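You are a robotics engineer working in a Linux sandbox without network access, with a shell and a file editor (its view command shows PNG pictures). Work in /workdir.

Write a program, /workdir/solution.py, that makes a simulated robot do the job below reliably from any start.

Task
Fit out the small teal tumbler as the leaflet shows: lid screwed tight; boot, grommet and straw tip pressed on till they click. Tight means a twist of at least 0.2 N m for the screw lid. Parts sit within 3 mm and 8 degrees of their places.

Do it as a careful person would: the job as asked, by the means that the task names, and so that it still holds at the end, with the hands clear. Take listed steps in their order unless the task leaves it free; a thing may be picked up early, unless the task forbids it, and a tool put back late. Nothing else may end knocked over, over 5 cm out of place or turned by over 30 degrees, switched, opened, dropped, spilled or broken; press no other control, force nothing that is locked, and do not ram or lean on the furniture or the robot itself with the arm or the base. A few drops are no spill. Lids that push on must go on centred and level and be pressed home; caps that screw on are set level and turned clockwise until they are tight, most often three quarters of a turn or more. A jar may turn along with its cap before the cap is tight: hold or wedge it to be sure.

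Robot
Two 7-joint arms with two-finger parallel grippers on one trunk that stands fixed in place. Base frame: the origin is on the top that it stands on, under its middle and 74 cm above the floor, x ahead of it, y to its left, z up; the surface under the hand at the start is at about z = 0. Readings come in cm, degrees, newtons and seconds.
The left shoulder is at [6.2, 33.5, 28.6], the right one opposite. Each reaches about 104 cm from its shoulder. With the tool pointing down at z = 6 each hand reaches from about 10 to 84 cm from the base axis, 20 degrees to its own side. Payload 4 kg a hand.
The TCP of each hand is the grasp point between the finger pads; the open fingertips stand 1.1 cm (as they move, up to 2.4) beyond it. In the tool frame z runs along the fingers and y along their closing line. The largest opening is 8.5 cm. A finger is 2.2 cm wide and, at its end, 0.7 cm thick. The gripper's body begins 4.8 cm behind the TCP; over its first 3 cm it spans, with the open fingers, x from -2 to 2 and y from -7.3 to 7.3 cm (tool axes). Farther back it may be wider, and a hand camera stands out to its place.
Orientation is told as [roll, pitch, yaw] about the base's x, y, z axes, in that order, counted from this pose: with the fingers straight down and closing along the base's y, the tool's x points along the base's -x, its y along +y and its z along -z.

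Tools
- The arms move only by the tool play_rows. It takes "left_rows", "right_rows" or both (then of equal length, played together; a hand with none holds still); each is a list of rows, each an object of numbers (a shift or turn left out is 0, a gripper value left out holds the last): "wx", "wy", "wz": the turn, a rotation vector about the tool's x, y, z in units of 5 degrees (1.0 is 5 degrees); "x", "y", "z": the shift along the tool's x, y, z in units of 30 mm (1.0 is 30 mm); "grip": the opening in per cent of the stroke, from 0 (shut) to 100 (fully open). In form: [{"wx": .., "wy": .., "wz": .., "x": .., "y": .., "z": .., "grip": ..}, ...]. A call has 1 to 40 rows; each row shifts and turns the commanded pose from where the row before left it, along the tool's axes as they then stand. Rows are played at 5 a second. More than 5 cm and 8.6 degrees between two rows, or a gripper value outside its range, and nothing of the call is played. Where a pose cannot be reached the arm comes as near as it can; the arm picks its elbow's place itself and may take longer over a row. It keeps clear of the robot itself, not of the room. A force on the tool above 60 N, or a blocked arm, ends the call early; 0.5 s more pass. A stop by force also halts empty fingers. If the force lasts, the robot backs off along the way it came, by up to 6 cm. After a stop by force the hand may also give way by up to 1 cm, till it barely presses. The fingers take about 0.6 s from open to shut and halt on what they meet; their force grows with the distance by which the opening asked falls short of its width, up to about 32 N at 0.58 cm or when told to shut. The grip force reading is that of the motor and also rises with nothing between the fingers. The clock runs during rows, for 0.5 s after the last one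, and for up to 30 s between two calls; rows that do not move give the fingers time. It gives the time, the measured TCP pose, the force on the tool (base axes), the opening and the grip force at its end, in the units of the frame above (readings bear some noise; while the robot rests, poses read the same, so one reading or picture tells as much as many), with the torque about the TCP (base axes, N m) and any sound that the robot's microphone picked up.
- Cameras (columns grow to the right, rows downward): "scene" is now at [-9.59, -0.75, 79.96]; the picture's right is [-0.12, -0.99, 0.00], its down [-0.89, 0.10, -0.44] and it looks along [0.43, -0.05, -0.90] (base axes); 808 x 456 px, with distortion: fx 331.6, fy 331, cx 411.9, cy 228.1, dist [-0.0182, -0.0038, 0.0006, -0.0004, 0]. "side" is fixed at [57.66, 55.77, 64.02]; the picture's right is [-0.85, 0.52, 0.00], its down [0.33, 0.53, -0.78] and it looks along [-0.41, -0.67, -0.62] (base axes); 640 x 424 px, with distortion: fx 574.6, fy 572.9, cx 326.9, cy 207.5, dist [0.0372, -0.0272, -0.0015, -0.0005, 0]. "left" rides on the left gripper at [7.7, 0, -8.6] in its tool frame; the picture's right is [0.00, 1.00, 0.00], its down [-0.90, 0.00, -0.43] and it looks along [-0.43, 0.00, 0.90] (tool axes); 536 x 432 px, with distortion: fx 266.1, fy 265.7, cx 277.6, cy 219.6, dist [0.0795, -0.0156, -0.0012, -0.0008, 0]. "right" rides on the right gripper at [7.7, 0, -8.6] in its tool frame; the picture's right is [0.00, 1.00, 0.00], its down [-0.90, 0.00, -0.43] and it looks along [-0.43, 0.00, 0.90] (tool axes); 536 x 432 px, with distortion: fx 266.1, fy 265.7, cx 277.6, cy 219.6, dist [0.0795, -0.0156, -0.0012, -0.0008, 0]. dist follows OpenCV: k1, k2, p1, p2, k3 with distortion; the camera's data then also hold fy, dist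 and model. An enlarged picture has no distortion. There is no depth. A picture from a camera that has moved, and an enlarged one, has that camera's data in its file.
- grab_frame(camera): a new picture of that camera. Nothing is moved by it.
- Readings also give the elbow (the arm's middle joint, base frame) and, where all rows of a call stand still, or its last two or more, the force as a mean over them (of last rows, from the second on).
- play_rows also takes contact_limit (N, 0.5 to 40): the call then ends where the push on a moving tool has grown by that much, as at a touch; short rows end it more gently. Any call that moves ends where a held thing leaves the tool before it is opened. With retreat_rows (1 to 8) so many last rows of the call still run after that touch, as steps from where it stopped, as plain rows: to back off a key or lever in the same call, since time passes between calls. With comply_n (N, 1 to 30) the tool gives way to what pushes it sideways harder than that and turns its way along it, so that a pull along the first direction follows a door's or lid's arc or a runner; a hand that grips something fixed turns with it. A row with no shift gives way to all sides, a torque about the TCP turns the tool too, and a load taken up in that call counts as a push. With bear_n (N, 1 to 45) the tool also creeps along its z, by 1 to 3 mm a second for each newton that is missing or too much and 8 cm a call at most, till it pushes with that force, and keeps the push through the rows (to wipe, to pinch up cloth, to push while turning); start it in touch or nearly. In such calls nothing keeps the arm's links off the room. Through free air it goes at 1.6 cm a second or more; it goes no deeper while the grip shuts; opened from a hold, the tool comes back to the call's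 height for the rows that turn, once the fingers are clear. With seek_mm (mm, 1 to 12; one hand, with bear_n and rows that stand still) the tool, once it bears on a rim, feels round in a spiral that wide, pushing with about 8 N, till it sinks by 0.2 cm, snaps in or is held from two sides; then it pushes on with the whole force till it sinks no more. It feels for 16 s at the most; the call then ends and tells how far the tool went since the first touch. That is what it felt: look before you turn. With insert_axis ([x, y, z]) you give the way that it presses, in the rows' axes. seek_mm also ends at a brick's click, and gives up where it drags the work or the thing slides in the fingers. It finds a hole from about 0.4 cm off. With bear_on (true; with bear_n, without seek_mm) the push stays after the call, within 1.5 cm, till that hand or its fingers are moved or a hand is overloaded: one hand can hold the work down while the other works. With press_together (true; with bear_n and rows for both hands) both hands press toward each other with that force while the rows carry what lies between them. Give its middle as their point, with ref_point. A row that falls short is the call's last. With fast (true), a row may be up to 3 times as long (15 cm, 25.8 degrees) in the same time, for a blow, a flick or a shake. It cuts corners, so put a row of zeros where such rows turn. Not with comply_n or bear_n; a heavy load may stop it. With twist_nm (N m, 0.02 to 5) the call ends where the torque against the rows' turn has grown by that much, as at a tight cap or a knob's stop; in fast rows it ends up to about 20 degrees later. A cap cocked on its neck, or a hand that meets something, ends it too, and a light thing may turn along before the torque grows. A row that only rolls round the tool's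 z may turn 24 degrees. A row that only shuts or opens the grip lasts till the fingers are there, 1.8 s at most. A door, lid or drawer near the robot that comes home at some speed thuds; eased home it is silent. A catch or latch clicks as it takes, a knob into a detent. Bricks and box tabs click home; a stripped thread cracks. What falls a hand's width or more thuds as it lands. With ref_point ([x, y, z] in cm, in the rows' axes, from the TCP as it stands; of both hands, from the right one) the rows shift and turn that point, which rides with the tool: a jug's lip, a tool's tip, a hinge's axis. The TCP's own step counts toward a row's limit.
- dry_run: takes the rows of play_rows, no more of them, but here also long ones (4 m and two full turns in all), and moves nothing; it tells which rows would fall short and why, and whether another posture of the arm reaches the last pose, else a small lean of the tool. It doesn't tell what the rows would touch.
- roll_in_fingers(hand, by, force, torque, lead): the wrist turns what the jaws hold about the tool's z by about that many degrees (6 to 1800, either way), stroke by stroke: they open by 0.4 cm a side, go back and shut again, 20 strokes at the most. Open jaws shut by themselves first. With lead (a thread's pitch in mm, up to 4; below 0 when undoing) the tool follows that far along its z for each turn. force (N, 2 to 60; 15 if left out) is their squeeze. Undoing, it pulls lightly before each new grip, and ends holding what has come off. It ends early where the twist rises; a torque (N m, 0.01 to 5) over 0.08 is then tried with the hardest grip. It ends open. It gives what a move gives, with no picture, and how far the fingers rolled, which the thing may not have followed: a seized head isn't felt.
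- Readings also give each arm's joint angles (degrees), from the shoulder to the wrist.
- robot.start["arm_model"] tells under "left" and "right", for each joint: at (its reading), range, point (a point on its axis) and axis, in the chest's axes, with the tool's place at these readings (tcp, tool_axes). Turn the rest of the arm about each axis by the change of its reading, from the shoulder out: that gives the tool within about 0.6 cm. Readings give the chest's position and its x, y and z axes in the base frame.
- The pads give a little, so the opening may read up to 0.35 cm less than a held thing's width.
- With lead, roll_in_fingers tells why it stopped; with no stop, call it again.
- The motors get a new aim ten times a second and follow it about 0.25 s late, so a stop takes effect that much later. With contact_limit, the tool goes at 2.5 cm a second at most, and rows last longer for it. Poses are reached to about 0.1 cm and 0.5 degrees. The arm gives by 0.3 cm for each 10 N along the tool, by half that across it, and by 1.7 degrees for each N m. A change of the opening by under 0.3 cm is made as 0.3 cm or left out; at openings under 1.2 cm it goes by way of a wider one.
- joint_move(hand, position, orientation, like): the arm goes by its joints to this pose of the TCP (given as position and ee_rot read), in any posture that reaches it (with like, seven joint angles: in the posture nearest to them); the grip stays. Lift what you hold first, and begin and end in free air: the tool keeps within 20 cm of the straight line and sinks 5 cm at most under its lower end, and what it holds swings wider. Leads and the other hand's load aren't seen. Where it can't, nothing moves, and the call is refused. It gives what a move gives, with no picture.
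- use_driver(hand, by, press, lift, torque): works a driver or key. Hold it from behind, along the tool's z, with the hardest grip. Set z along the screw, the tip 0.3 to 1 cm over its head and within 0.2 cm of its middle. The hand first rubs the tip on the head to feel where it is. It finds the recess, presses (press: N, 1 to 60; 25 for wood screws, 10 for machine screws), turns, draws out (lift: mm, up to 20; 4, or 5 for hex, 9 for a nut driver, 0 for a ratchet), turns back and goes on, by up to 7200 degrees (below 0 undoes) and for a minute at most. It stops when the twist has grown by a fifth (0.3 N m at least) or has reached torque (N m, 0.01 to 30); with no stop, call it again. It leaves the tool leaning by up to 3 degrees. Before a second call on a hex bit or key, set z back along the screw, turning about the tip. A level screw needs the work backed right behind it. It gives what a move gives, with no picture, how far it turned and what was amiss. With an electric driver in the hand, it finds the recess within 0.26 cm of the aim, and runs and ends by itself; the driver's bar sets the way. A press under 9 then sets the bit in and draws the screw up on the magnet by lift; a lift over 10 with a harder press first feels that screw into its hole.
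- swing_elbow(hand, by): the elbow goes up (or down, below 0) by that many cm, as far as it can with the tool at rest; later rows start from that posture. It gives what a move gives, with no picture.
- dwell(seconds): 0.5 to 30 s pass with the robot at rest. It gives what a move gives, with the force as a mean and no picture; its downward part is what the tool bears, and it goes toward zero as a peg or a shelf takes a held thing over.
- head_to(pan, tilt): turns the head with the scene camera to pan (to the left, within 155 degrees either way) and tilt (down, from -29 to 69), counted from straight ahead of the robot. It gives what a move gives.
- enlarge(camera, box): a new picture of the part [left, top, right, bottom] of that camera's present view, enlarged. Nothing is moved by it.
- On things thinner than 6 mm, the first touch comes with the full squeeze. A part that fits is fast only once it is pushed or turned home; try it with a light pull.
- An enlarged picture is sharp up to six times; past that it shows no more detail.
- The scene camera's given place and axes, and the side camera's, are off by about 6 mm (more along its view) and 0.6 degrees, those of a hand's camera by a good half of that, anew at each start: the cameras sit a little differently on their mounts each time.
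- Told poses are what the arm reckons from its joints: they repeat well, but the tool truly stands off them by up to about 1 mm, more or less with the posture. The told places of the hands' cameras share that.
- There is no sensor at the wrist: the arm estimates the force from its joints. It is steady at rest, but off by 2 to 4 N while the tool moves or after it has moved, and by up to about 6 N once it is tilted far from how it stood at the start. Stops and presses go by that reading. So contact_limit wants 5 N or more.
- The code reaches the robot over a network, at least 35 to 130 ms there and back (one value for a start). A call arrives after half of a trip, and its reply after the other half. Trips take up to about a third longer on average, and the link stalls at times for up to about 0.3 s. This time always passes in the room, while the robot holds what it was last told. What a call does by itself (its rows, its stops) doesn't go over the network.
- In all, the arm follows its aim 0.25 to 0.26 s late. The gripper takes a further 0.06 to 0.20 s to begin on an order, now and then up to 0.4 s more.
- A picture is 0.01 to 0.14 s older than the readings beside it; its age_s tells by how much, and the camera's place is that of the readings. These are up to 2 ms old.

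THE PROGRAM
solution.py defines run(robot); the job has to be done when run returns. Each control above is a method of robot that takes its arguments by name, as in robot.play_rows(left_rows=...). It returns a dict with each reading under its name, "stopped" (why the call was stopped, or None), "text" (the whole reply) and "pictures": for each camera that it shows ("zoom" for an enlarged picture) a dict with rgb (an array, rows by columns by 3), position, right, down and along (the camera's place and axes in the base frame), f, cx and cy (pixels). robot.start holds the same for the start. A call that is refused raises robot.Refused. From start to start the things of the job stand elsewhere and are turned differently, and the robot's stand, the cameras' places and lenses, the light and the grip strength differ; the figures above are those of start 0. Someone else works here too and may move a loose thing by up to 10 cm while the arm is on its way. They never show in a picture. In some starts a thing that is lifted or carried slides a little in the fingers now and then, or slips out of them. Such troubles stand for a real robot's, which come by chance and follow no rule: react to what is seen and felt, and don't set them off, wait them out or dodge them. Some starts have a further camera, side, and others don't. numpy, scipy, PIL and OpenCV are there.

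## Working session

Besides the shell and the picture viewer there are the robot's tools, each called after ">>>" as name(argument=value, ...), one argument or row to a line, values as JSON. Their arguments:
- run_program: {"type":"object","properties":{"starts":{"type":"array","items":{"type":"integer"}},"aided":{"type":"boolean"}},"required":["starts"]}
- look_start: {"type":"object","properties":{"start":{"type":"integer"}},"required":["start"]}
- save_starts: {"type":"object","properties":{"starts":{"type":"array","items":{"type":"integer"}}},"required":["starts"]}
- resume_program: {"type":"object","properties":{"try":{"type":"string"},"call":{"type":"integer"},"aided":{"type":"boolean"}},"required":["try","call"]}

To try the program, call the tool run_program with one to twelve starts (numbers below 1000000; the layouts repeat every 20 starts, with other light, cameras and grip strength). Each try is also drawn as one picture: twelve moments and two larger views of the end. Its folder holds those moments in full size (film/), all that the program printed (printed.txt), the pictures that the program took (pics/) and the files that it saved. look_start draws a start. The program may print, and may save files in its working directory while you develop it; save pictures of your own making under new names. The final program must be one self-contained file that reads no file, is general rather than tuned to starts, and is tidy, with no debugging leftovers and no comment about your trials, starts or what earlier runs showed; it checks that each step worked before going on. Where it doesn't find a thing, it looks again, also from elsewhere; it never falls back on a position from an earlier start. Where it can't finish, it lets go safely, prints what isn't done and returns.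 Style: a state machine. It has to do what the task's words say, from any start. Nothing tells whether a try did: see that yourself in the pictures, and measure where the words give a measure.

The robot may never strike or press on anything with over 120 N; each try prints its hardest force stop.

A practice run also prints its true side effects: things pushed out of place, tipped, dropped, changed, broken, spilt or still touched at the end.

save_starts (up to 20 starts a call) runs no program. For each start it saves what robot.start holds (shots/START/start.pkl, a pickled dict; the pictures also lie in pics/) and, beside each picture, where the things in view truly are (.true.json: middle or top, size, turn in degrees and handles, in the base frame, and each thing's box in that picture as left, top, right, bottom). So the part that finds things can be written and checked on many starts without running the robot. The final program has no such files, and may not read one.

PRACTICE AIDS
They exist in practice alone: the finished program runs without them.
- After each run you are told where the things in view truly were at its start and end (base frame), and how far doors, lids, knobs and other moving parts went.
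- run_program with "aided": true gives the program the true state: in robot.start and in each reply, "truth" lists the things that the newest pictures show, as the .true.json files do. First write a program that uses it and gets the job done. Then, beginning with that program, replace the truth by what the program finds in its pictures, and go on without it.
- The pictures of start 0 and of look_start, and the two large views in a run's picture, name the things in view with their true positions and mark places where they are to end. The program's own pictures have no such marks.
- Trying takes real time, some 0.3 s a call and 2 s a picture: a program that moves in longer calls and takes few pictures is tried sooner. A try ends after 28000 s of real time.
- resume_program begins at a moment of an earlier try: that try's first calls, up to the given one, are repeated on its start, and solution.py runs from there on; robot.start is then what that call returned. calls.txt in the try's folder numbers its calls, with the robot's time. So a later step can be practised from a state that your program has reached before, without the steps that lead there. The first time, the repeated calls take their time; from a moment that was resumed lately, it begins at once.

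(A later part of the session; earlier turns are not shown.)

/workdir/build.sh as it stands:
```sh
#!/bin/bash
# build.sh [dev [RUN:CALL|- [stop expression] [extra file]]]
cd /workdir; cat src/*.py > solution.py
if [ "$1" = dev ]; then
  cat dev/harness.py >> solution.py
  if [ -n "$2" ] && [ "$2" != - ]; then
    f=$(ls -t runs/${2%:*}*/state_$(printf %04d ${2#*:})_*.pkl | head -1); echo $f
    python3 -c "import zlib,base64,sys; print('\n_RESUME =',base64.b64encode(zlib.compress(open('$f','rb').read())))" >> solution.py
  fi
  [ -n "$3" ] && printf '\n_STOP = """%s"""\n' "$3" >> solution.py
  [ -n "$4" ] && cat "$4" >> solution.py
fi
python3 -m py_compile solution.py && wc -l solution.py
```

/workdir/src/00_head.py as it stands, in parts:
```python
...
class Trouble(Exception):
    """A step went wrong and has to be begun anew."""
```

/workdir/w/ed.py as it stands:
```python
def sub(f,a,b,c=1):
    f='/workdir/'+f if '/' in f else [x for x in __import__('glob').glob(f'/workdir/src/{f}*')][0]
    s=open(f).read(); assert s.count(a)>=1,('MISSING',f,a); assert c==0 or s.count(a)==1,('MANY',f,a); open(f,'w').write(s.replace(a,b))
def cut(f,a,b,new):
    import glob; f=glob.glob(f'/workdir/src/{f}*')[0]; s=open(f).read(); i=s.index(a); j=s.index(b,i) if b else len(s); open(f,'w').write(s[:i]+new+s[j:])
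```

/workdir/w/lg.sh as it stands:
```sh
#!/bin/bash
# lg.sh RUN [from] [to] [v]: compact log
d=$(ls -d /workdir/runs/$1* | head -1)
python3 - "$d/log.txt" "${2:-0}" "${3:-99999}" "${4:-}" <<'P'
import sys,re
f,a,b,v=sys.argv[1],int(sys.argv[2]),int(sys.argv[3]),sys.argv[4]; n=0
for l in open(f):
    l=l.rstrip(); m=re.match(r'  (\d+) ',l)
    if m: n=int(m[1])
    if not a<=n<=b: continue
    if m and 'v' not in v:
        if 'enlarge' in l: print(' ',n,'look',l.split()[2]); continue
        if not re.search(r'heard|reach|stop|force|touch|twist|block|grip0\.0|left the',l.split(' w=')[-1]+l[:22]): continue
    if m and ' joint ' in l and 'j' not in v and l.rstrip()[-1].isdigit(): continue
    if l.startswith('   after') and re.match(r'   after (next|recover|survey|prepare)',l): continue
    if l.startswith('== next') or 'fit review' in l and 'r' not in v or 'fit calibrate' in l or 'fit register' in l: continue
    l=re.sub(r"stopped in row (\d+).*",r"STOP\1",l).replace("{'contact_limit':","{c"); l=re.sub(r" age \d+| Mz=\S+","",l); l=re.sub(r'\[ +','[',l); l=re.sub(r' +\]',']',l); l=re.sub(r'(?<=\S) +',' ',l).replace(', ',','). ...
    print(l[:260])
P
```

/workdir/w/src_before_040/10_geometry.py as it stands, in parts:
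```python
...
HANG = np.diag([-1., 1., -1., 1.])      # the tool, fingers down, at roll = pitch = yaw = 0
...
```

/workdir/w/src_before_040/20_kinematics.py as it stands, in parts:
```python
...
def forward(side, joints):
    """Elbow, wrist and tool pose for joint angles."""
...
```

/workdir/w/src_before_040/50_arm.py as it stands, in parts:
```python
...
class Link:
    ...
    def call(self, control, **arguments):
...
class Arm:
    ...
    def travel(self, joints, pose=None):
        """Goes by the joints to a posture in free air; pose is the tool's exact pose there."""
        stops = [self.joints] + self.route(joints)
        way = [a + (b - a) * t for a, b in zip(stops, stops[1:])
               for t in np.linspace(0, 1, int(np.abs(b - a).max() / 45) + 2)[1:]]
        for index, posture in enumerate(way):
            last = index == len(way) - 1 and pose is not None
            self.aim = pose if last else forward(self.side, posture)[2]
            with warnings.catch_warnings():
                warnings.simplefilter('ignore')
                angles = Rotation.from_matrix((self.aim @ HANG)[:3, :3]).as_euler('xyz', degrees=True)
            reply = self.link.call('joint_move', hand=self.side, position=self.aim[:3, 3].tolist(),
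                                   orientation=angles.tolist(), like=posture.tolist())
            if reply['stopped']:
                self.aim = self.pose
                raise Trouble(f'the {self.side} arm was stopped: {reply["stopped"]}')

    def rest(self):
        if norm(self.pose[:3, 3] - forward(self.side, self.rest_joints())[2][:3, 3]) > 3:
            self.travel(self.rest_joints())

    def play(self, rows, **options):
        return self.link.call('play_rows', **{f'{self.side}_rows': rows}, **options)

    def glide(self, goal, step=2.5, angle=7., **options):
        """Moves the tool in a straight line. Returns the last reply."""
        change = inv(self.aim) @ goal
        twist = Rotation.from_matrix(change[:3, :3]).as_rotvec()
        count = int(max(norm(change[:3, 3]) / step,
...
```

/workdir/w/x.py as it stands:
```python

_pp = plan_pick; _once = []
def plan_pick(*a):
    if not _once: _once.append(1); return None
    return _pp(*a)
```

```bash
cd /workdir; python3 - <<'P'
exec(open('w/ed.py').read())
cut('50','''        way = [a + (b - a) * t for a, b''','''    def rest(self):''','''        way = [a + (b - a) * t for a, b in zip(stops, stops[1:])
               for t in np.linspace(0, 1, int(np.abs(b - a).max() / 45) + 2)[1:]]
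        for posture in way[:-1]:
            self.swing_to(posture)
        self.swing_to(way[-1], pose)

    def swing_to(self, posture, pose=None, splits=2):
        """One move by the joints, in halves if the robot finds no way for the whole."""
        goal = forward(self.side, posture)[2] if pose is None else pose
        with warnings.catch_warnings(action='ignore'):      # at a pitch of 90 degrees any roll will do
            angles = Rotation.from_matrix((goal @ HANG)[:3, :3]).as_euler('xyz', degrees=True)
        try:
            stopped = self.link.call('joint_move', hand=self.side, position=goal[:3, 3].tolist(),
                                     orientation=angles.tolist(), like=posture.tolist())['stopped']
        except Trouble:
            if not splits:
                raise
            self.swing_to((self.joints + posture) / 2, None, splits - 1)
            self.swing_to(posture, pose, splits - 1)
            return
        self.aim = self.pose if stopped else goal
        if stopped:
            raise Trouble(f'the {self.side} arm was stopped: {stopped}')

''')
sub('50',"with warnings.catch_warnings(action='ignore'):      # at a pitch of 90 degrees any roll will do\n","with warnings.catch_warnings():\n            warnings.simplefilter('ignore')         # at a pitch of 90 degrees any roll will do\n")
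P
./build.sh dev 041_start435:319 "name in ('line_up','recover')"; ls runs/041_start435/state_0319*
```

```text
runs/041_start435/state_0319_hand_over.pkl
2621 solution.py
runs/041_start435/state_0319_hand_over.pkl
```

>>> resume_program(
  try="041_start435",
  call=319,
  aided=true,
)

```text
start 435: the program ran to its end; ended at 549 s after 16 calls; force stops 0; side effects: kt grommet is still touched; picture: runs/042_start435/film.png
truly, at the start (base frame, cm): silicone boot middle [23.5, 1.7, 1.3], turned -112.0 degrees; ring handle middle [26.7, 14.2, 5.9], turned -82.0 degrees; seal ring middle [25.8, 24.1, 2.9], turned -82.0 degrees; drinking straw middle [33.8, -23.5, 9.1], turned -94.0 degrees; daisy topper middle [23.2, -18.2, 3.2], turned -94.0 degrees; small teal tumbler middle [36.1, 19.7, 4.6], turned 91.0 degrees; screw lid middle [36.2, -11.9, 2.8], turned 176.0 degrees; straw grommet middle [22.9, -5.7, 0.8], turned 177.0 degrees; straw tip middle [22.8, -23.7, 3.9], turned -94.0 degrees; tumbler leaflet middle [56.0, -0.6, 13.3], turned -89.0 degrees; cup parts board middle [32.1, 18.7, 4.6], turned -82.0 degrees; lid parts board middle [29.2, -18.6, 1.7], turned -94.0 degrees; mica tub middle [61.5, -62.0, 3.5], turned -74.0 degrees
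truly, at the end (base frame, cm): silicone boot middle [32.5, 2.4, 1.3], turned -133.0 degrees; ring handle middle [31.0, 2.1, 8.4], turned -169.0 degrees; seal ring middle [32.6, 2.4, 12.9], turned -120.0 degrees; drinking straw middle [33.8, -23.5, 9.1], turned -94.0 degrees; daisy topper middle [23.2, -18.2, 3.2], turned -94.0 degrees; small teal tumbler middle [32.5, 2.4, 6.8], turned 129.0 degrees; screw lid middle [32.5, 2.4, 12.8], turned -8.0 degrees; straw grommet middle [37.9, -9.5, 28.9], turned -155.0 degrees; straw tip middle [22.8, -23.7, 3.9], turned -94.0 degrees; tumbler leaflet middle [56.0, -0.6, 13.3], turned -89.0 degrees; lid parts board middle [29.2, -18.6, 1.7], turned -94.0 degrees; cup parts board middle [32.1, 18.7, 4.6], turned -82.0 degrees
[334] Not done: grommet, straw, daisy, tip
cpu 4
```

```bash
cd /workdir; w/lg.sh 042_start435 319 360 vj | cut -c1-230 | grep -v "  fit "
```

```text
  320 enlarge left [189,184,367,328]
  321 l joint t=526.2 p=[22.84,-5.83,19.48] r=[-0.3,-0.3,61.8] F=[-0.3,-0.6,-0.1] w=0.84 T[22.9,-5.6,16.8]/177 T[32.5,2.4,6.8]/0
  322 l joint t=529.5 p=[11.46,1.02,17.89] r=[36.6,-28.9,123.8] F=[0.5,0.9,-0.4] w=0.84 T[9.4,1.1,16.1]/132 T[32.5,2.4,6.8]/0
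  323 l joint t=532.5 p=[14.34,-6.27,26.5] r=[-24.9,-82.5,-118.3] F=[-1.4,1.6,1.0] w=0.84 T[12.2,-7.9,26.3]/97 T[32.5,2.4,6.8]/0
   REFUSED joint_move {hand: left,position: [37.9,-6.8,28.3],orientation: [-102.2,-26.9,3.8],like: [2.6,55.2,-18.0,125.5,-101.1,86.3,-60.3]} [array([16.5,45.2,-22.5,117.1,-62.2,77.1,-28.]),array([-92.4,4.4,-74.2,75.3,4.3,103.5,19.
  324 l joint t=534.3 p=[24.51,-8.92,29.11] r=[-100.7,-57.5,-20.4] F=[-1.1,0.9,0.6] w=0.84 T[23.3,-11.4,29.5]/85 T[32.5,2.4,6.8]/0
  325 l joint t=536.0 p=[37.95,-6.76,28.33] r=[-102.2,-26.7,3.9] F=[-2.6,1.1,1.4] w=0.84 T[38.0,-9.5,28.9]/80 T[32.5,2.4,6.8]/0
  326 r grip3.5 t=537.2 p=[33.97,-44.98,46.99] r=[-0.1,0.0,-180.0] F=[0.8,0.6,0.9] w=3.56 T[38.0,-9.5,28.9]/80 T[32.5,2.4,6.8]/0
  327 r joint t=539.7 p=[35.7,-29.15,36.14] r=[-46.5,-15.6,173.6] F=[-0.3,0.3,1.1] w=3.56 T[38.0,-9.5,28.9]/80 T[32.5,2.4,6.8]/0
  328 r joint t=542.1 p=[37.59,-16.78,30.16] r=[-68.6,-60.9,159.6] F=[-1.0,-0.5,0.9] w=3.56 T[38.0,-9.5,28.9]/80 T[32.5,2.4,6.8]/0
  329 enlarge right [188,147,366,290]
  330 r n2 t=543.3 p=[37.65,-14.64,29.87] r=[-68.5,-60.8,159.5] F=[-2.2,-1.1,1.3] w=3.56 T[38.0,-9.5,28.9]/80 T[32.5,2.4,6.8]/0
  331 r n7 t=545.2 p=[37.75,-11.69,29.28] r=[-68.6,-60.8,159.6] F=[-1.4,0.4,2.2] w=3.56 T[38.0,-9.5,28.9]/80 T[32.5,2.4,6.8]/0 {c 8}
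  332 r grip0.0 t=546.6 p=[37.79,-11.72,29.3] r=[-68.7,-60.6,159.6] F=[-0.6,0.0,2.2] w=1.79 T[37.9,-9.5,28.9]/80 T[32.5,2.4,6.8]/0
  333 l grip2.7 t=547.6 p=[37.87,-6.81,28.32] r=[-102.1,-27.0,3.8] F=[-2.4,0.7,1.3] w=2.69 T[37.9,-9.5,28.9]/82 T[32.5,2.4,6.8]/0
  334 l n5 t=549.2 p=[38.06,-0.95,27.19] r=[-102.1,-27.0,3.8] F=[-2.6,1.1,0.5] w=2.69 T[37.9,-9.5,28.9]/82 T[32.5,2.4,6.8]/0
   after hand_over cpu 3.6: grommet at [37.83 -9.3 28.89] err [-0.07 0.2 -0.01] tilt 79.7/82
!! Not done: grommet,straw,daisy,tip
```

```bash
cd /workdir; cat dev/drop.py; (echo "_CHOICE = ['tumbler','handle','seal','lid','grommet','straw','daisy','tip']; _COUNT = 3"; cat dev/drop.py) > w/x.py; ./build.sh dev - "" w/x.py
```

```text
# ---- dev only: forced drops
import random as _rd
_R = _rd.Random(); _DROP = {}; _DROPPED = []
_PARTS = ['boot', 'tumbler', 'handle', 'seal', 'lid', 'grommet', 'straw', 'daisy', 'tip']
for _n in _R.sample(_CHOICE, _COUNT): _DROP[_n] = _R.choice([1, 2, 2, 3, 3, 4, 5])
_call2 = Link.call
def _c2(self, control, **kw):
    r = _call2(self, control, **kw); job = _J[0]
    arm = next((a for a in job.arms if a.part and a.part.name in _DROP), None)
    rows = arm and kw.get(arm.side + '_rows')
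    if arm and job.state.name in ('PICK', 'LINE_UP') and (kw.get('hand') == arm.side or rows and 'grip' not in rows[0]):
        name = arm.part.name; _DROP[name] -= 1
        if _DROP[name] <= 0:
            del _DROP[name]; print('FORCED DROP', name, arm.pose[:3, 3])
            _call2(self, 'play_rows', **{arm.side + '_rows': [{'grip': min(100., (arm.opening + 1.0) / STROKE * 100)}, {'x': 0.}, {'x': 0.}]})
            r = _call2(self, 'play_rows', **{arm.side + '_rows': [{'grip': 0.}]}); r['stopped'] = 'the held thing left the tool (forced)'
    return r
Link.call = _c2
2637 solution.py
```

>>> run_program(
  starts=[461,463,465,466,467,469,470,473,476,477],
  aided=true,
)

```text
start 461: the program ran to its end; ended at 2144 s after 730 calls; force stops 0; side effects: none; picture: runs/043_start461/film.png
truly, at the start (base frame, cm): silicone boot middle [25.3, 5.5, 1.3], turned -111.0 degrees; ring handle middle [24.3, 23.9, 5.9], turned -94.0 degrees; seal ring middle [25.5, 33.8, 2.9], turned -94.0 degrees; drinking straw middle [29.7, -18.2, 9.1], turned -106.0 degrees; daisy topper middle [20.4, -10.9, 3.2], turned -106.0 degrees; small teal tumbler middle [38.4, 32.6, 4.6], turned -98.0 degrees; screw lid middle [28.3, -9.7, 2.8], turned -141.0 degrees; straw grommet middle [21.9, -5.6, 2.0], turned -106.0 degrees; straw tip middle [18.9, -16.2, 3.9], turned -106.0 degrees; tumbler leaflet middle [54.2, 3.2, 13.3], turned -92.0 degrees; lid parts board middle [26.2, -12.5, 1.7], turned -106.0 degrees; cup parts board middle [30.5, 27.1, 4.6], turned -94.0 degrees
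truly, at the end (base frame, cm): silicone boot middle [25.1, 5.7, 1.3], turned -154.0 degrees; ring handle middle [23.7, 5.3, 8.4], turned -164.0 degrees; seal ring middle [25.1, 5.7, 12.9], turned 163.0 degrees; drinking straw middle [25.1, 5.7, 10.1], turned -74.0 degrees; daisy topper middle [25.1, 6.1, 19.1], turned -100.0 degrees; small teal tumbler middle [25.1, 5.7, 6.8], turned 16.0 degrees; screw lid middle [25.1, 5.7, 12.8], turned 40.0 degrees; straw grommet middle [25.1, 5.7, 14.0], turned -124.0 degrees; straw tip middle [18.9, -16.2, 3.9], turned -106.0 degrees
[263] FORCED DROP grommet [24.95  5.76 18.42]
[265] grommet: it slipped out of the fingers
[345] FORCED DROP daisy [24.97  5.66 25.75]
[347] daisy: the left arm was stopped: the held thing left the tool (forced)
[371] daisy: it is not seen in its place
[384] daisy: it is not seen in its place
[402] daisy: it is not where it was seen
[474] daisy: the daisy is nowhere to be seen
[495] daisy: it is not seen in its place
[512] daisy: it is not seen in its place
[526] daisy: it is not where it was seen
[602] daisy: the daisy is nowhere to be seen
[620] daisy: it is not seen in its place
[628] daisy: it is not seen in its place
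[643] daisy: it is not where it was seen
[715] daisy: the daisy is nowhere to be seen
[730] Not done: daisy, tip
cpu 1204

start 463: the program ran to its end; ended at 1001 s after 572 calls; force stops 0; side effects: none; picture: runs/043_start463/film.png
truly, at the start (base frame, cm): silicone boot middle [18.8, -4.2, 1.3], turned -89.0 degrees; ring handle middle [20.4, 12.2, 5.9], turned -86.0 degrees; seal ring middle [20.2, 22.1, 2.9], turned -86.0 degrees; drinking straw middle [28.6, -28.1, 9.1], turned -106.0 degrees; daisy topper middle [19.2, -20.8, 3.2], turned -106.0 degrees; small teal tumbler middle [35.3, 10.7, 4.6], turned -6.0 degrees; screw lid middle [36.0, -15.6, 2.2], turned -9.0 degrees; straw grommet middle [20.7, -15.5, 2.0], turned -106.0 degrees; straw tip middle [17.7, -26.1, 3.9], turned -106.0 degrees; tumbler leaflet middle [51.0, -2.0, 13.3], turned -92.0 degrees; mica tub middle [56.5, -67.0, 3.5], turned -74.0 degrees; cup parts board middle [26.1, 16.3, 4.6], turned -86.0 degrees; lid parts board middle [25.0, -22.5, 1.7], turned -106.0 degrees
truly, at the end (base frame, cm): silicone boot middle [19.3, -4.1, 1.3], turned -132.0 degrees; ring handle middle [18.1, -4.8, 8.4], turned -151.0 degrees; seal ring middle [19.4, -4.1, 12.9], turned -73.0 degrees; drinking straw middle [19.3, -4.1, 10.1], turned -138.0 degrees; daisy topper middle [19.3, -4.0, 15.3], turned -87.0 degrees; small teal tumbler middle [19.3, -4.1, 6.8], turned -178.0 degrees; screw lid middle [19.3, -4.1, 12.8], turned -141.0 degrees; straw grommet middle [19.3, -4.1, 14.0], turned -154.0 degrees; straw tip middle [19.3, -4.1, 19.4], turned -102.0 degrees
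[66] FORCED DROP tumbler [18.66 -4.28 19.97]
[68] tumbler: the left arm was stopped: the held thing left the tool (forced)
[296] FORCED DROP grommet [19.41 -3.89 21.62]
[298] grommet: the left arm was stopped: the held thing left the tool (forced)
[380] FORCED DROP daisy [19.36 -4.18 25.78]
[382] daisy: it slipped out of the fingers
[410] daisy: no petal points along the handle
[424] daisy: no petal points along the handle
[504] tip: it catches on the way in
[508] tip: the straw is not where it was
[572] The tumbler is fitted out.
cpu 129

start 465: the program ran to its end; ended at 1137 s after 447 calls; force stops 0; side effects: none; picture: runs/043_start465/film.png
truly, at the start (base frame, cm): silicone boot middle [23.6, -3.1, 1.3], turned -78.0 degrees; ring handle middle [22.9, 13.4, 5.9], turned -89.0 degrees; seal ring middle [23.1, 23.3, 2.9], turned -89.0 degrees; drinking straw middle [32.5, -26.0, 9.1], turned -98.0 degrees; daisy topper middle [22.2, -20.0, 3.2], turned -98.0 degrees; small teal tumbler middle [32.0, 22.1, 4.6], turned -40.0 degrees; screw lid middle [34.2, -13.4, 2.8], turned 58.0 degrees; straw grommet middle [23.0, -14.5, 2.0], turned -98.0 degrees; straw tip middle [21.4, -25.4, 3.9], turned -98.0 degrees; tumbler leaflet middle [53.7, -3.3, 13.3], turned -85.0 degrees; mica tub middle [61.5, -62.0, 3.5], turned -74.0 degrees; cup parts board middle [28.8, 17.2, 4.6], turned -89.0 degrees; lid parts board middle [28.2, -20.8, 1.7], turned -98.0 degrees
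truly, at the end (base frame, cm): silicone boot middle [23.6, -3.2, 1.3], turned -77.0 degrees; ring handle middle [18.4, 2.5, 3.5], turned -16.0 degrees; seal ring middle [23.1, 23.3, 2.9], turned -89.0 degrees; drinking straw middle [32.5, -26.0, 9.1], turned -98.0 degrees; daisy topper middle [22.2, -20.0, 3.2], turned -98.0 degrees; small teal tumbler middle [23.6, -3.2, 6.8], turned 149.0 degrees; screw lid middle [34.2, -13.4, 2.8], turned 58.0 degrees; straw grommet middle [23.0, -14.5, 2.0], turned -98.0 degrees; straw tip middle [21.4, -25.4, 3.9], turned -98.0 degrees
[103] FORCED DROP handle [22.73 14.73 14.14]
[105] handle: it slipped out of the fingers
[124] handle: it is not where it was seen
[190] handle: the handle is nowhere to be seen
[205] handle: it is not seen in its place
[208] handle: it is not seen in its place
[281] handle: the handle is nowhere to be seen
[298] handle: it is not seen in its place
[301] handle: it is not seen in its place
[317] handle: it is not where it was seen
[396] handle: the handle is nowhere to be seen
[412] handle: it is not seen in its place
[415] handle: it is not seen in its place
[431] handle: it is not where it was seen
[447] Not done: handle, seal, lid, grommet, straw, daisy, tip
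cpu 530

start 466: the program ran to its end; ended at 1080 s after 430 calls; force stops 0; side effects: none; picture: runs/043_start466/film.png
truly, at the start (base frame, cm): silicone boot middle [21.7, -7.6, 1.3], turned -69.0 degrees; ring handle middle [23.1, 10.5, 5.9], turned -80.0 degrees; seal ring middle [21.8, 20.4, 2.9], turned -80.0 degrees; drinking straw middle [33.7, -30.0, 9.1], turned -89.0 degrees; daisy topper middle [22.6, -25.8, 3.2], turned -89.0 degrees; small teal tumbler middle [33.4, 12.0, 4.6], turned 23.0 degrees; screw lid middle [30.1, -22.4, 2.8], turned -62.0 degrees; straw grommet middle [22.5, -20.3, 2.0], turned -89.0 degrees; straw tip middle [22.7, -31.3, 3.9], turned -89.0 degrees; tumbler leaflet middle [52.8, -10.6, 13.3], turned -90.0 degrees; mica tub middle [61.5, -67.0, 3.5], turned -74.0 degrees; lid parts board middle [28.6, -25.6, 1.7], turned -89.0 degrees; cup parts board middle [28.4, 15.2, 4.6], turned -80.0 degrees
truly, at the end (base frame, cm): silicone boot middle [21.2, -7.3, 1.3], turned -70.0 degrees; ring handle middle [43.1, -23.5, 1.8], turned 132.0 degrees; seal ring middle [21.8, 20.4, 2.9], turned -80.0 degrees; drinking straw middle [33.7, -30.0, 9.1], turned -89.0 degrees; daisy topper middle [22.6, -25.8, 3.2], turned -89.0 degrees; small teal tumbler middle [21.2, -7.3, 6.8], turned -148.0 degrees; screw lid middle [30.1, -22.4, 2.8], turned -62.0 degrees; straw grommet middle [22.5, -20.3, 2.0], turned -89.0 degrees; straw tip middle [22.7, -31.3, 3.9], turned -89.0 degrees
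[65] FORCED DROP tumbler [29.17  1.23 21.51]
[67] tumbler: the left arm was stopped: the held thing left the tool (forced)
[150] FORCED DROP handle [10.56  3.36 26.18]
[152] handle: the left arm was stopped: the held thing left the tool (forced)
[169] handle: it is not where it was seen
[204] handle: the handle is not seen in the fingers
[209] handle: the right arm was stopped: stopped (right hand): the held thing left the tool; the commanded pose is now the measured one
[272] handle: the handle is nowhere to be seen
[290] handle: it is not seen in its place
[293] handle: it is not seen in its place
[309] handle: it lies elsewhere
[318] handle: it is not where it was seen
[360] handle: it has moved
[380] handle: it is not where it was seen
[411] handle: it lies elsewhere
[415] handle: it lies elsewhere
[430] Not done: handle, seal, lid, grommet, straw, daisy, tip
cpu 504

start 467: the program ran to its end; ended at 2180 s after 797 calls; force stops 0; side effects: none; picture: runs/043_start467/film.png
truly, at the start (base frame, cm): silicone boot middle [21.5, -4.1, 1.3], turned -84.0 degrees; ring handle middle [23.2, 8.9, 5.9], turned -87.0 degrees; seal ring middle [23.2, 18.9, 2.9], turned -87.0 degrees; drinking straw middle [34.7, -29.7, 9.1], turned -88.0 degrees; daisy topper middle [23.5, -25.7, 3.2], turned -88.0 degrees; small teal tumbler middle [32.5, 17.9, 4.6], turned -16.0 degrees; screw lid middle [31.5, -20.5, 2.8], turned 105.0 degrees; straw grommet middle [23.3, -20.2, 2.0], turned -88.0 degrees; straw tip middle [23.7, -31.2, 3.9], turned -88.0 degrees; mica tub middle [61.5, -67.0, 3.5], turned -74.0 degrees; tumbler leaflet middle [54.4, -15.0, 13.3], turned -96.0 degrees; cup parts board middle [29.0, 12.9, 4.6], turned -87.0 degrees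; lid parts board middle [29.5, -25.4, 1.7], turned -88.0 degrees
truly, at the end (base frame, cm): silicone boot middle [21.9, -4.2, 1.3], turned -127.0 degrees; ring handle middle [20.5, -3.9, 8.4], turned 168.0 degrees; seal ring middle [21.9, -4.2, 12.9], turned -160.0 degrees; drinking straw middle [21.9, -4.2, 10.1], turned -86.0 degrees; daisy topper middle [21.9, -4.1, 19.0], turned -132.0 degrees; small teal tumbler middle [21.9, -4.2, 6.8], turned 18.0 degrees; screw lid middle [21.9, -4.2, 12.8], turned -27.0 degrees; straw grommet middle [21.9, -4.2, 14.0], turned -74.0 degrees; straw tip middle [23.7, -31.2, 3.9], turned -88.0 degrees
[106] FORCED DROP handle [21.59 -4.16 19.08]
[108] handle: it slipped out of the fingers
[127] handle: it is not seen in its place
[130] handle: it is not seen in its place
[430] FORCED DROP daisy [21.92 -4.16 25.82]
[432] daisy: the left arm was stopped: the held thing left the tool (forced)
[459] daisy: it is not seen in its place
[476] daisy: it is not seen in its place
[493] daisy: it is not where it was seen
[519] daisy: it is not where it was seen
[597] daisy: the daisy is nowhere to be seen
[619] daisy: it is not seen in its place
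[626] daisy: it is not seen in its place
[640] daisy: it is not where it was seen
[672] daisy: it is not where it was seen
[744] daisy: the daisy is nowhere to be seen
[768] daisy: it is not seen in its place
[783] daisy: it is not seen in its place
[797] Not done: daisy, tip
cpu 1040

start 469: the program ran to its end; ended at 1020 s after 582 calls; force stops 0; side effects: none; picture: runs/043_start469/film.png
truly, at the start (base frame, cm): silicone boot middle [26.7, -0.7, 1.3], turned -74.0 degrees; ring handle middle [26.1, 17.6, 5.9], turned -97.0 degrees; seal ring middle [27.8, 27.4, 2.9], turned -97.0 degrees; drinking straw middle [35.9, -26.9, 9.1], turned -101.0 degrees; daisy topper middle [25.9, -20.5, 3.2], turned -101.0 degrees; small teal tumbler middle [37.3, 16.2, 4.6], turned -46.0 degrees; screw lid middle [40.2, -20.8, 2.8], turned 122.0 degrees; straw grommet middle [26.9, -15.1, 2.0], turned -101.0 degrees; straw tip middle [24.9, -25.9, 3.9], turned -101.0 degrees; tumbler leaflet middle [61.5, 12.9, 13.3], turned -92.0 degrees; cup parts board middle [32.5, 20.5, 4.6], turned -97.0 degrees; lid parts board middle [31.8, -21.6, 1.7], turned -101.0 degrees
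truly, at the end (base frame, cm): silicone boot middle [27.1, -0.3, 1.3], turned -116.0 degrees; ring handle middle [25.8, 0.4, 8.4], turned 152.0 degrees; seal ring middle [27.1, -0.3, 12.9], turned 80.0 degrees; drinking straw middle [27.1, -0.3, 10.1], turned -10.0 degrees; daisy topper middle [27.1, -0.3, 15.3], turned -89.0 degrees; small teal tumbler middle [27.1, -0.3, 6.8], turned -157.0 degrees; screw lid middle [27.1, -0.3, 12.8], turned -41.0 degrees; straw grommet middle [27.1, -0.3, 14.0], turned -119.0 degrees; straw tip middle [27.1, -0.3, 19.3], turned -58.0 degrees
[70] tumbler: it catches on the way in
[114] FORCED DROP handle [24.25 12.09 16.29]
[116] handle: the left arm was stopped: the held thing left the tool (forced)
[134] handle: it is not where it was seen
[181] handle: it lies elsewhere
[184] handle: it lies elsewhere
[258] FORCED DROP seal [28.26 16.73 20.36]
[260] seal: the right arm was stopped: the held thing left the tool (forced)
[489] FORCED DROP daisy [27.16 -0.34 25.74]
[491] daisy: the left arm was stopped: the held thing left the tool (forced)
[582] The tumbler is fitted out.
cpu 210

start 470: the program ran to its end; ended at 1073 s after 618 calls; force stops 0; side effects: none; picture: runs/043_start470/film.png
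truly, at the start (base frame, cm): silicone boot middle [26.8, -1.9, 1.3], turned -110.0 degrees; ring handle middle [27.4, 15.8, 5.9], turned -73.0 degrees; seal ring middle [25.0, 25.5, 2.9], turned -73.0 degrees; drinking straw middle [34.9, -27.5, 9.1], turned -104.0 degrees; daisy topper middle [25.3, -20.5, 3.2], turned -104.0 degrees; small teal tumbler middle [34.7, 22.2, 4.6], turned -177.0 degrees; screw lid middle [35.1, -17.4, 2.8], turned 74.0 degrees; straw grommet middle [26.6, -15.1, 2.0], turned -104.0 degrees; straw tip middle [24.0, -25.8, 3.9], turned -104.0 degrees; tumbler leaflet middle [59.3, -9.8, 13.3], turned -83.0 degrees; cup parts board middle [32.0, 21.1, 4.6], turned -73.0 degrees; mica tub middle [66.5, -62.0, 3.5], turned -74.0 degrees; lid parts board middle [31.1, -21.9, 1.7], turned -104.0 degrees
truly, at the end (base frame, cm): silicone boot middle [27.0, -2.1, 1.3], turned -158.0 degrees; ring handle middle [25.6, -2.4, 8.4], turned -168.0 degrees; seal ring middle [27.0, -2.1, 12.9], turned -141.0 degrees; drinking straw middle [27.0, -2.0, 10.1], turned -8.0 degrees; daisy topper middle [27.0, -2.1, 15.3], turned -48.0 degrees; small teal tumbler middle [27.0, -2.1, 6.8], turned -168.0 degrees; screw lid middle [27.0, -2.1, 12.8], turned -89.0 degrees; straw grommet middle [27.0, -2.1, 14.0], turned -60.0 degrees; straw tip middle [27.0, -2.1, 19.3], turned -107.0 degrees
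[99] FORCED DROP handle [15.45  4.9  22.89]
[101] handle: the left arm was stopped: the held thing left the tool (forced)
[182] FORCED DROP seal [26.63 26.54 16.43]
[184] seal: the right arm was stopped: the held thing left the tool (forced)
[435] FORCED DROP daisy [29.55 -4.08 25.13]
[437] daisy: the left arm was stopped: the held thing left the tool (forced)
[497] daisy: no petal points along the handle
[510] daisy: no petal points along the handle
[618] The tumbler is fitted out.
cpu 182

start 473: the program ran to its end; ended at 983 s after 569 calls; force stops 0; side effects: none; picture: runs/043_start473/film.png
truly, at the start (base frame, cm): silicone boot middle [23.0, -0.5, 1.3], turned -86.0 degrees; ring handle middle [25.4, 15.1, 5.9], turned -98.0 degrees; seal ring middle [27.3, 24.8, 2.9], turned -98.0 degrees; drinking straw middle [29.9, -26.0, 9.1], turned -106.0 degrees; daisy topper middle [20.6, -18.6, 3.2], turned -106.0 degrees; small teal tumbler middle [34.5, 16.4, 4.6], turned 143.0 degrees; screw lid middle [35.3, -20.6, 2.8], turned 114.0 degrees; straw grommet middle [22.1, -13.4, 2.0], turned -106.0 degrees; straw tip middle [19.1, -23.9, 3.9], turned -106.0 degrees; tumbler leaflet middle [55.6, 1.3, 13.3], turned -89.0 degrees; cup parts board middle [31.9, 17.9, 4.6], turned -98.0 degrees; lid parts board middle [26.4, -20.3, 1.7], turned -106.0 degrees
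truly, at the end (base frame, cm): silicone boot middle [23.6, -0.7, 1.3], turned -131.0 degrees; ring handle middle [22.3, -0.2, 8.4], turned 164.0 degrees; seal ring middle [23.6, -0.7, 12.9], turned -95.0 degrees; drinking straw middle [23.5, -0.7, 10.1], turned -75.0 degrees; daisy topper middle [23.6, -0.7, 15.3], turned -136.0 degrees; small teal tumbler middle [23.6, -0.7, 6.8], turned -151.0 degrees; screw lid middle [23.6, -0.7, 12.8], turned -5.0 degrees; straw grommet middle [23.6, -0.7, 14.0], turned -151.0 degrees; straw tip middle [23.6, -0.7, 19.4], turned -150.0 degrees
[45] tumbler: it has moved
[91] FORCED DROP tumbler [23.22 -0.58 19.94]
[93] tumbler: it slipped out of the fingers
[136] FORCED DROP handle [25.65 16.5  14.12]
[138] handle: it slipped out of the fingers
[366] FORCED DROP grommet [28.94 -6.6  21.26]
[368] grommet: the right arm was stopped: the held thing left the tool (forced)
[568] The tumbler is fitted out.
cpu 183

start 476: the program ran to its end; ended at 1600 s after 891 calls; force stops 0; side effects: none; picture: runs/043_start476/film.png
truly, at the start (base frame, cm): silicone boot middle [25.0, -3.6, 1.3], turned -81.0 degrees; ring handle middle [22.5, 19.9, 5.9], turned -117.0 degrees; seal ring middle [27.4, 28.6, 2.9], turned -117.0 degrees; drinking straw middle [33.2, -23.3, 9.1], turned -89.0 degrees; daisy topper middle [22.2, -19.0, 3.2], turned -89.0 degrees; small teal tumbler middle [33.3, 14.3, 4.6], turned -22.0 degrees; screw lid middle [34.2, -11.9, 2.8], turned 17.0 degrees; straw grommet middle [22.1, -13.5, 2.0], turned -89.0 degrees; straw tip middle [22.3, -24.5, 3.9], turned -89.0 degrees; tumbler leaflet middle [56.4, -4.4, 13.3], turned -92.0 degrees; cup parts board middle [29.5, 20.6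, 4.6], turned -117.0 degrees; lid parts board middle [28.2, -18.9, 1.7], turned -89.0 degrees; mica tub middle [61.5, -62.0, 3.5], turned -75.0 degrees
truly, at the end (base frame, cm): silicone boot middle [25.4, -3.6, 1.3], turned -127.0 degrees; ring handle middle [24.0, -3.1, 8.4], turned 162.0 degrees; seal ring middle [25.4, -3.5, 12.9], turned 155.0 degrees; drinking straw middle [25.4, -3.6, 10.1], turned 60.0 degrees; daisy topper middle [25.4, -3.7, 15.3], turned -78.0 degrees; small teal tumbler middle [25.4, -3.6, 6.8], turned 0.0 degrees; screw lid middle [25.4, -3.6, 12.8], turned -102.0 degrees; straw grommet middle [25.4, -3.6, 14.0], turned -150.0 degrees; straw tip middle [24.1, -21.0, 2.4], turned -3.0 degrees
[101] FORCED DROP handle [26.17  9.35 22.55]
[103] handle: the right arm was stopped: the held thing left the tool (forced)
[301] grommet: the right arm was stopped: stopped (right hand): the held thing left the tool; the commanded pose is now the measured one
[319] grommet: it sits askew
[322] grommet: it sits askew
[391] FORCED DROP straw [ 31.84 -16.99  28.69]
[393] straw: the left arm was stopped: the held thing left the tool (forced)
[574] FORCED DROP tip [ 22.33 -24.34   9.73]
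[576] tip: it slipped out of the fingers
[637] tip: the tip is nowhere to be seen
[652] tip: it is not seen in its place
[655] tip: it is not seen in its place
[673] tip: it is not where it was seen
[744] tip: the tip is nowhere to be seen
[761] tip: it is not seen in its place
[769] tip: it is not seen in its place
[798] tip: the left arm was stopped: stopped (left hand): the held thing left the tool; the commanded pose is now the measured one
[819] tip: no hand can take it where it lies
[838] tip: no hand can take it where it lies
[855] tip: no hand can take it where it lies
[874] tip: no hand can take it where it lies
[890] Not done: tip
cpu 322

start 477: the program ran to its end; ended at 939 s after 537 calls; force stops 0; side effects: none; picture: runs/043_start477/film.png
truly, at the start (base frame, cm): silicone boot middle [29.3, -2.1, 1.3], turned -122.0 degrees; ring handle middle [27.8, 13.0, 5.9], turned -82.0 degrees; seal ring middle [26.9, 22.9, 2.9], turned -82.0 degrees; drinking straw middle [40.0, -23.5, 9.1], turned -82.0 degrees; daisy topper middle [28.5, -20.6, 3.2], turned -82.0 degrees; small teal tumbler middle [42.6, 11.1, 4.6], turned 29.0 degrees; screw lid middle [35.3, -24.4, 2.8], turned -87.0 degrees; straw grommet middle [27.7, -15.1, 2.0], turned -82.0 degrees; straw tip middle [29.3, -26.0, 3.9], turned -82.0 degrees; tumbler leaflet middle [61.9, 1.8, 13.3], turned -90.0 degrees; cup parts board middle [33.3, 17.5, 4.6], turned -82.0 degrees; mica tub middle [66.5, -62.0, 3.5], turned -74.0 degrees; lid parts board middle [34.4, -19.7, 1.7], turned -82.0 degrees
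truly, at the end (base frame, cm): silicone boot middle [29.5, -2.3, 1.3], turned -169.0 degrees; ring handle middle [28.1, -2.6, 8.4], turned -167.0 degrees; seal ring middle [29.5, -2.3, 12.9], turned -103.0 degrees; drinking straw middle [29.6, -2.3, 10.1], turned -16.0 degrees; daisy topper middle [29.6, -2.2, 15.3], turned -106.0 degrees; small teal tumbler middle [29.5, -2.3, 6.8], turned -137.0 degrees; screw lid middle [29.5, -2.3, 12.8], turned -109.0 degrees; straw grommet middle [29.5, -2.3, 14.0], turned -72.0 degrees; straw tip middle [29.6, -2.3, 19.3], turned -86.0 degrees
[137] FORCED DROP seal [28.67 21.86  9.33]
[139] seal: it slipped out of the fingers
[193] lid: it has moved
[223] FORCED DROP lid [29.81 -2.2  20.49]
[225] lid: the right arm was stopped: the held thing left the tool (forced)
[243] lid: it sits askew
[251] lid: it sits askew
[362] FORCED DROP grommet [29.42 -2.4  21.73]
[364] grommet: the right arm was stopped: the held thing left the tool (forced)
[537] The tumbler is fitted out.
cpu 148
```

```bash
cd /workdir; wc src/*.py; cat build.sh; ls runs | tail -15
```

```text
    21     60    451 src/00_head.py
    90    405   2911 src/10_geometry.py
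   107    774   4970 src/20_kinematics.py
   184   1067   8448 src/30_shapes.py
   219   1310  10987 src/40_vision.py
   190   1372  10971 src/42_things.py
   114    741   5919 src/44_find.py
   304   2029  16210 src/46_room.py
   350   1834  16555 src/50_arm.py
   292   2040  17014 src/60_plans.py
   622   3137  28954 src/70_job.py
  2493  14769 123390 total
#!/bin/bash
# build.sh [dev [RUN:CALL|- [stop expression] [extra file]]]
cd /workdir; cat src/*.py > solution.py
if [ "$1" = dev ]; then
  cat dev/harness.py >> solution.py
  if [ -n "$2" ] && [ "$2" != - ]; then
    f=$(ls -t runs/${2%:*}*/state_$(printf %04d ${2#*:})_*.pkl | head -1); echo $f
    python3 -c "import zlib,base64,sys; print('\n_RESUME =',base64.b64encode(zlib.compress(open('$f','rb').read())))" >> solution.py
  fi
  [ -n "$3" ] && printf '\n_STOP = """%s"""\n' "$3" >> solution.py
  [ -n "$4" ] && cat "$4" >> solution.py
fi
python3 -m py_compile solution.py && wc -l solution.py
041_start444
041_start448
041_start451
041_start452
042_start435
043_start461
043_start463
043_start465
043_start466
043_start467
043_start469
043_start470
043_start473
043_start476
043_start477
```

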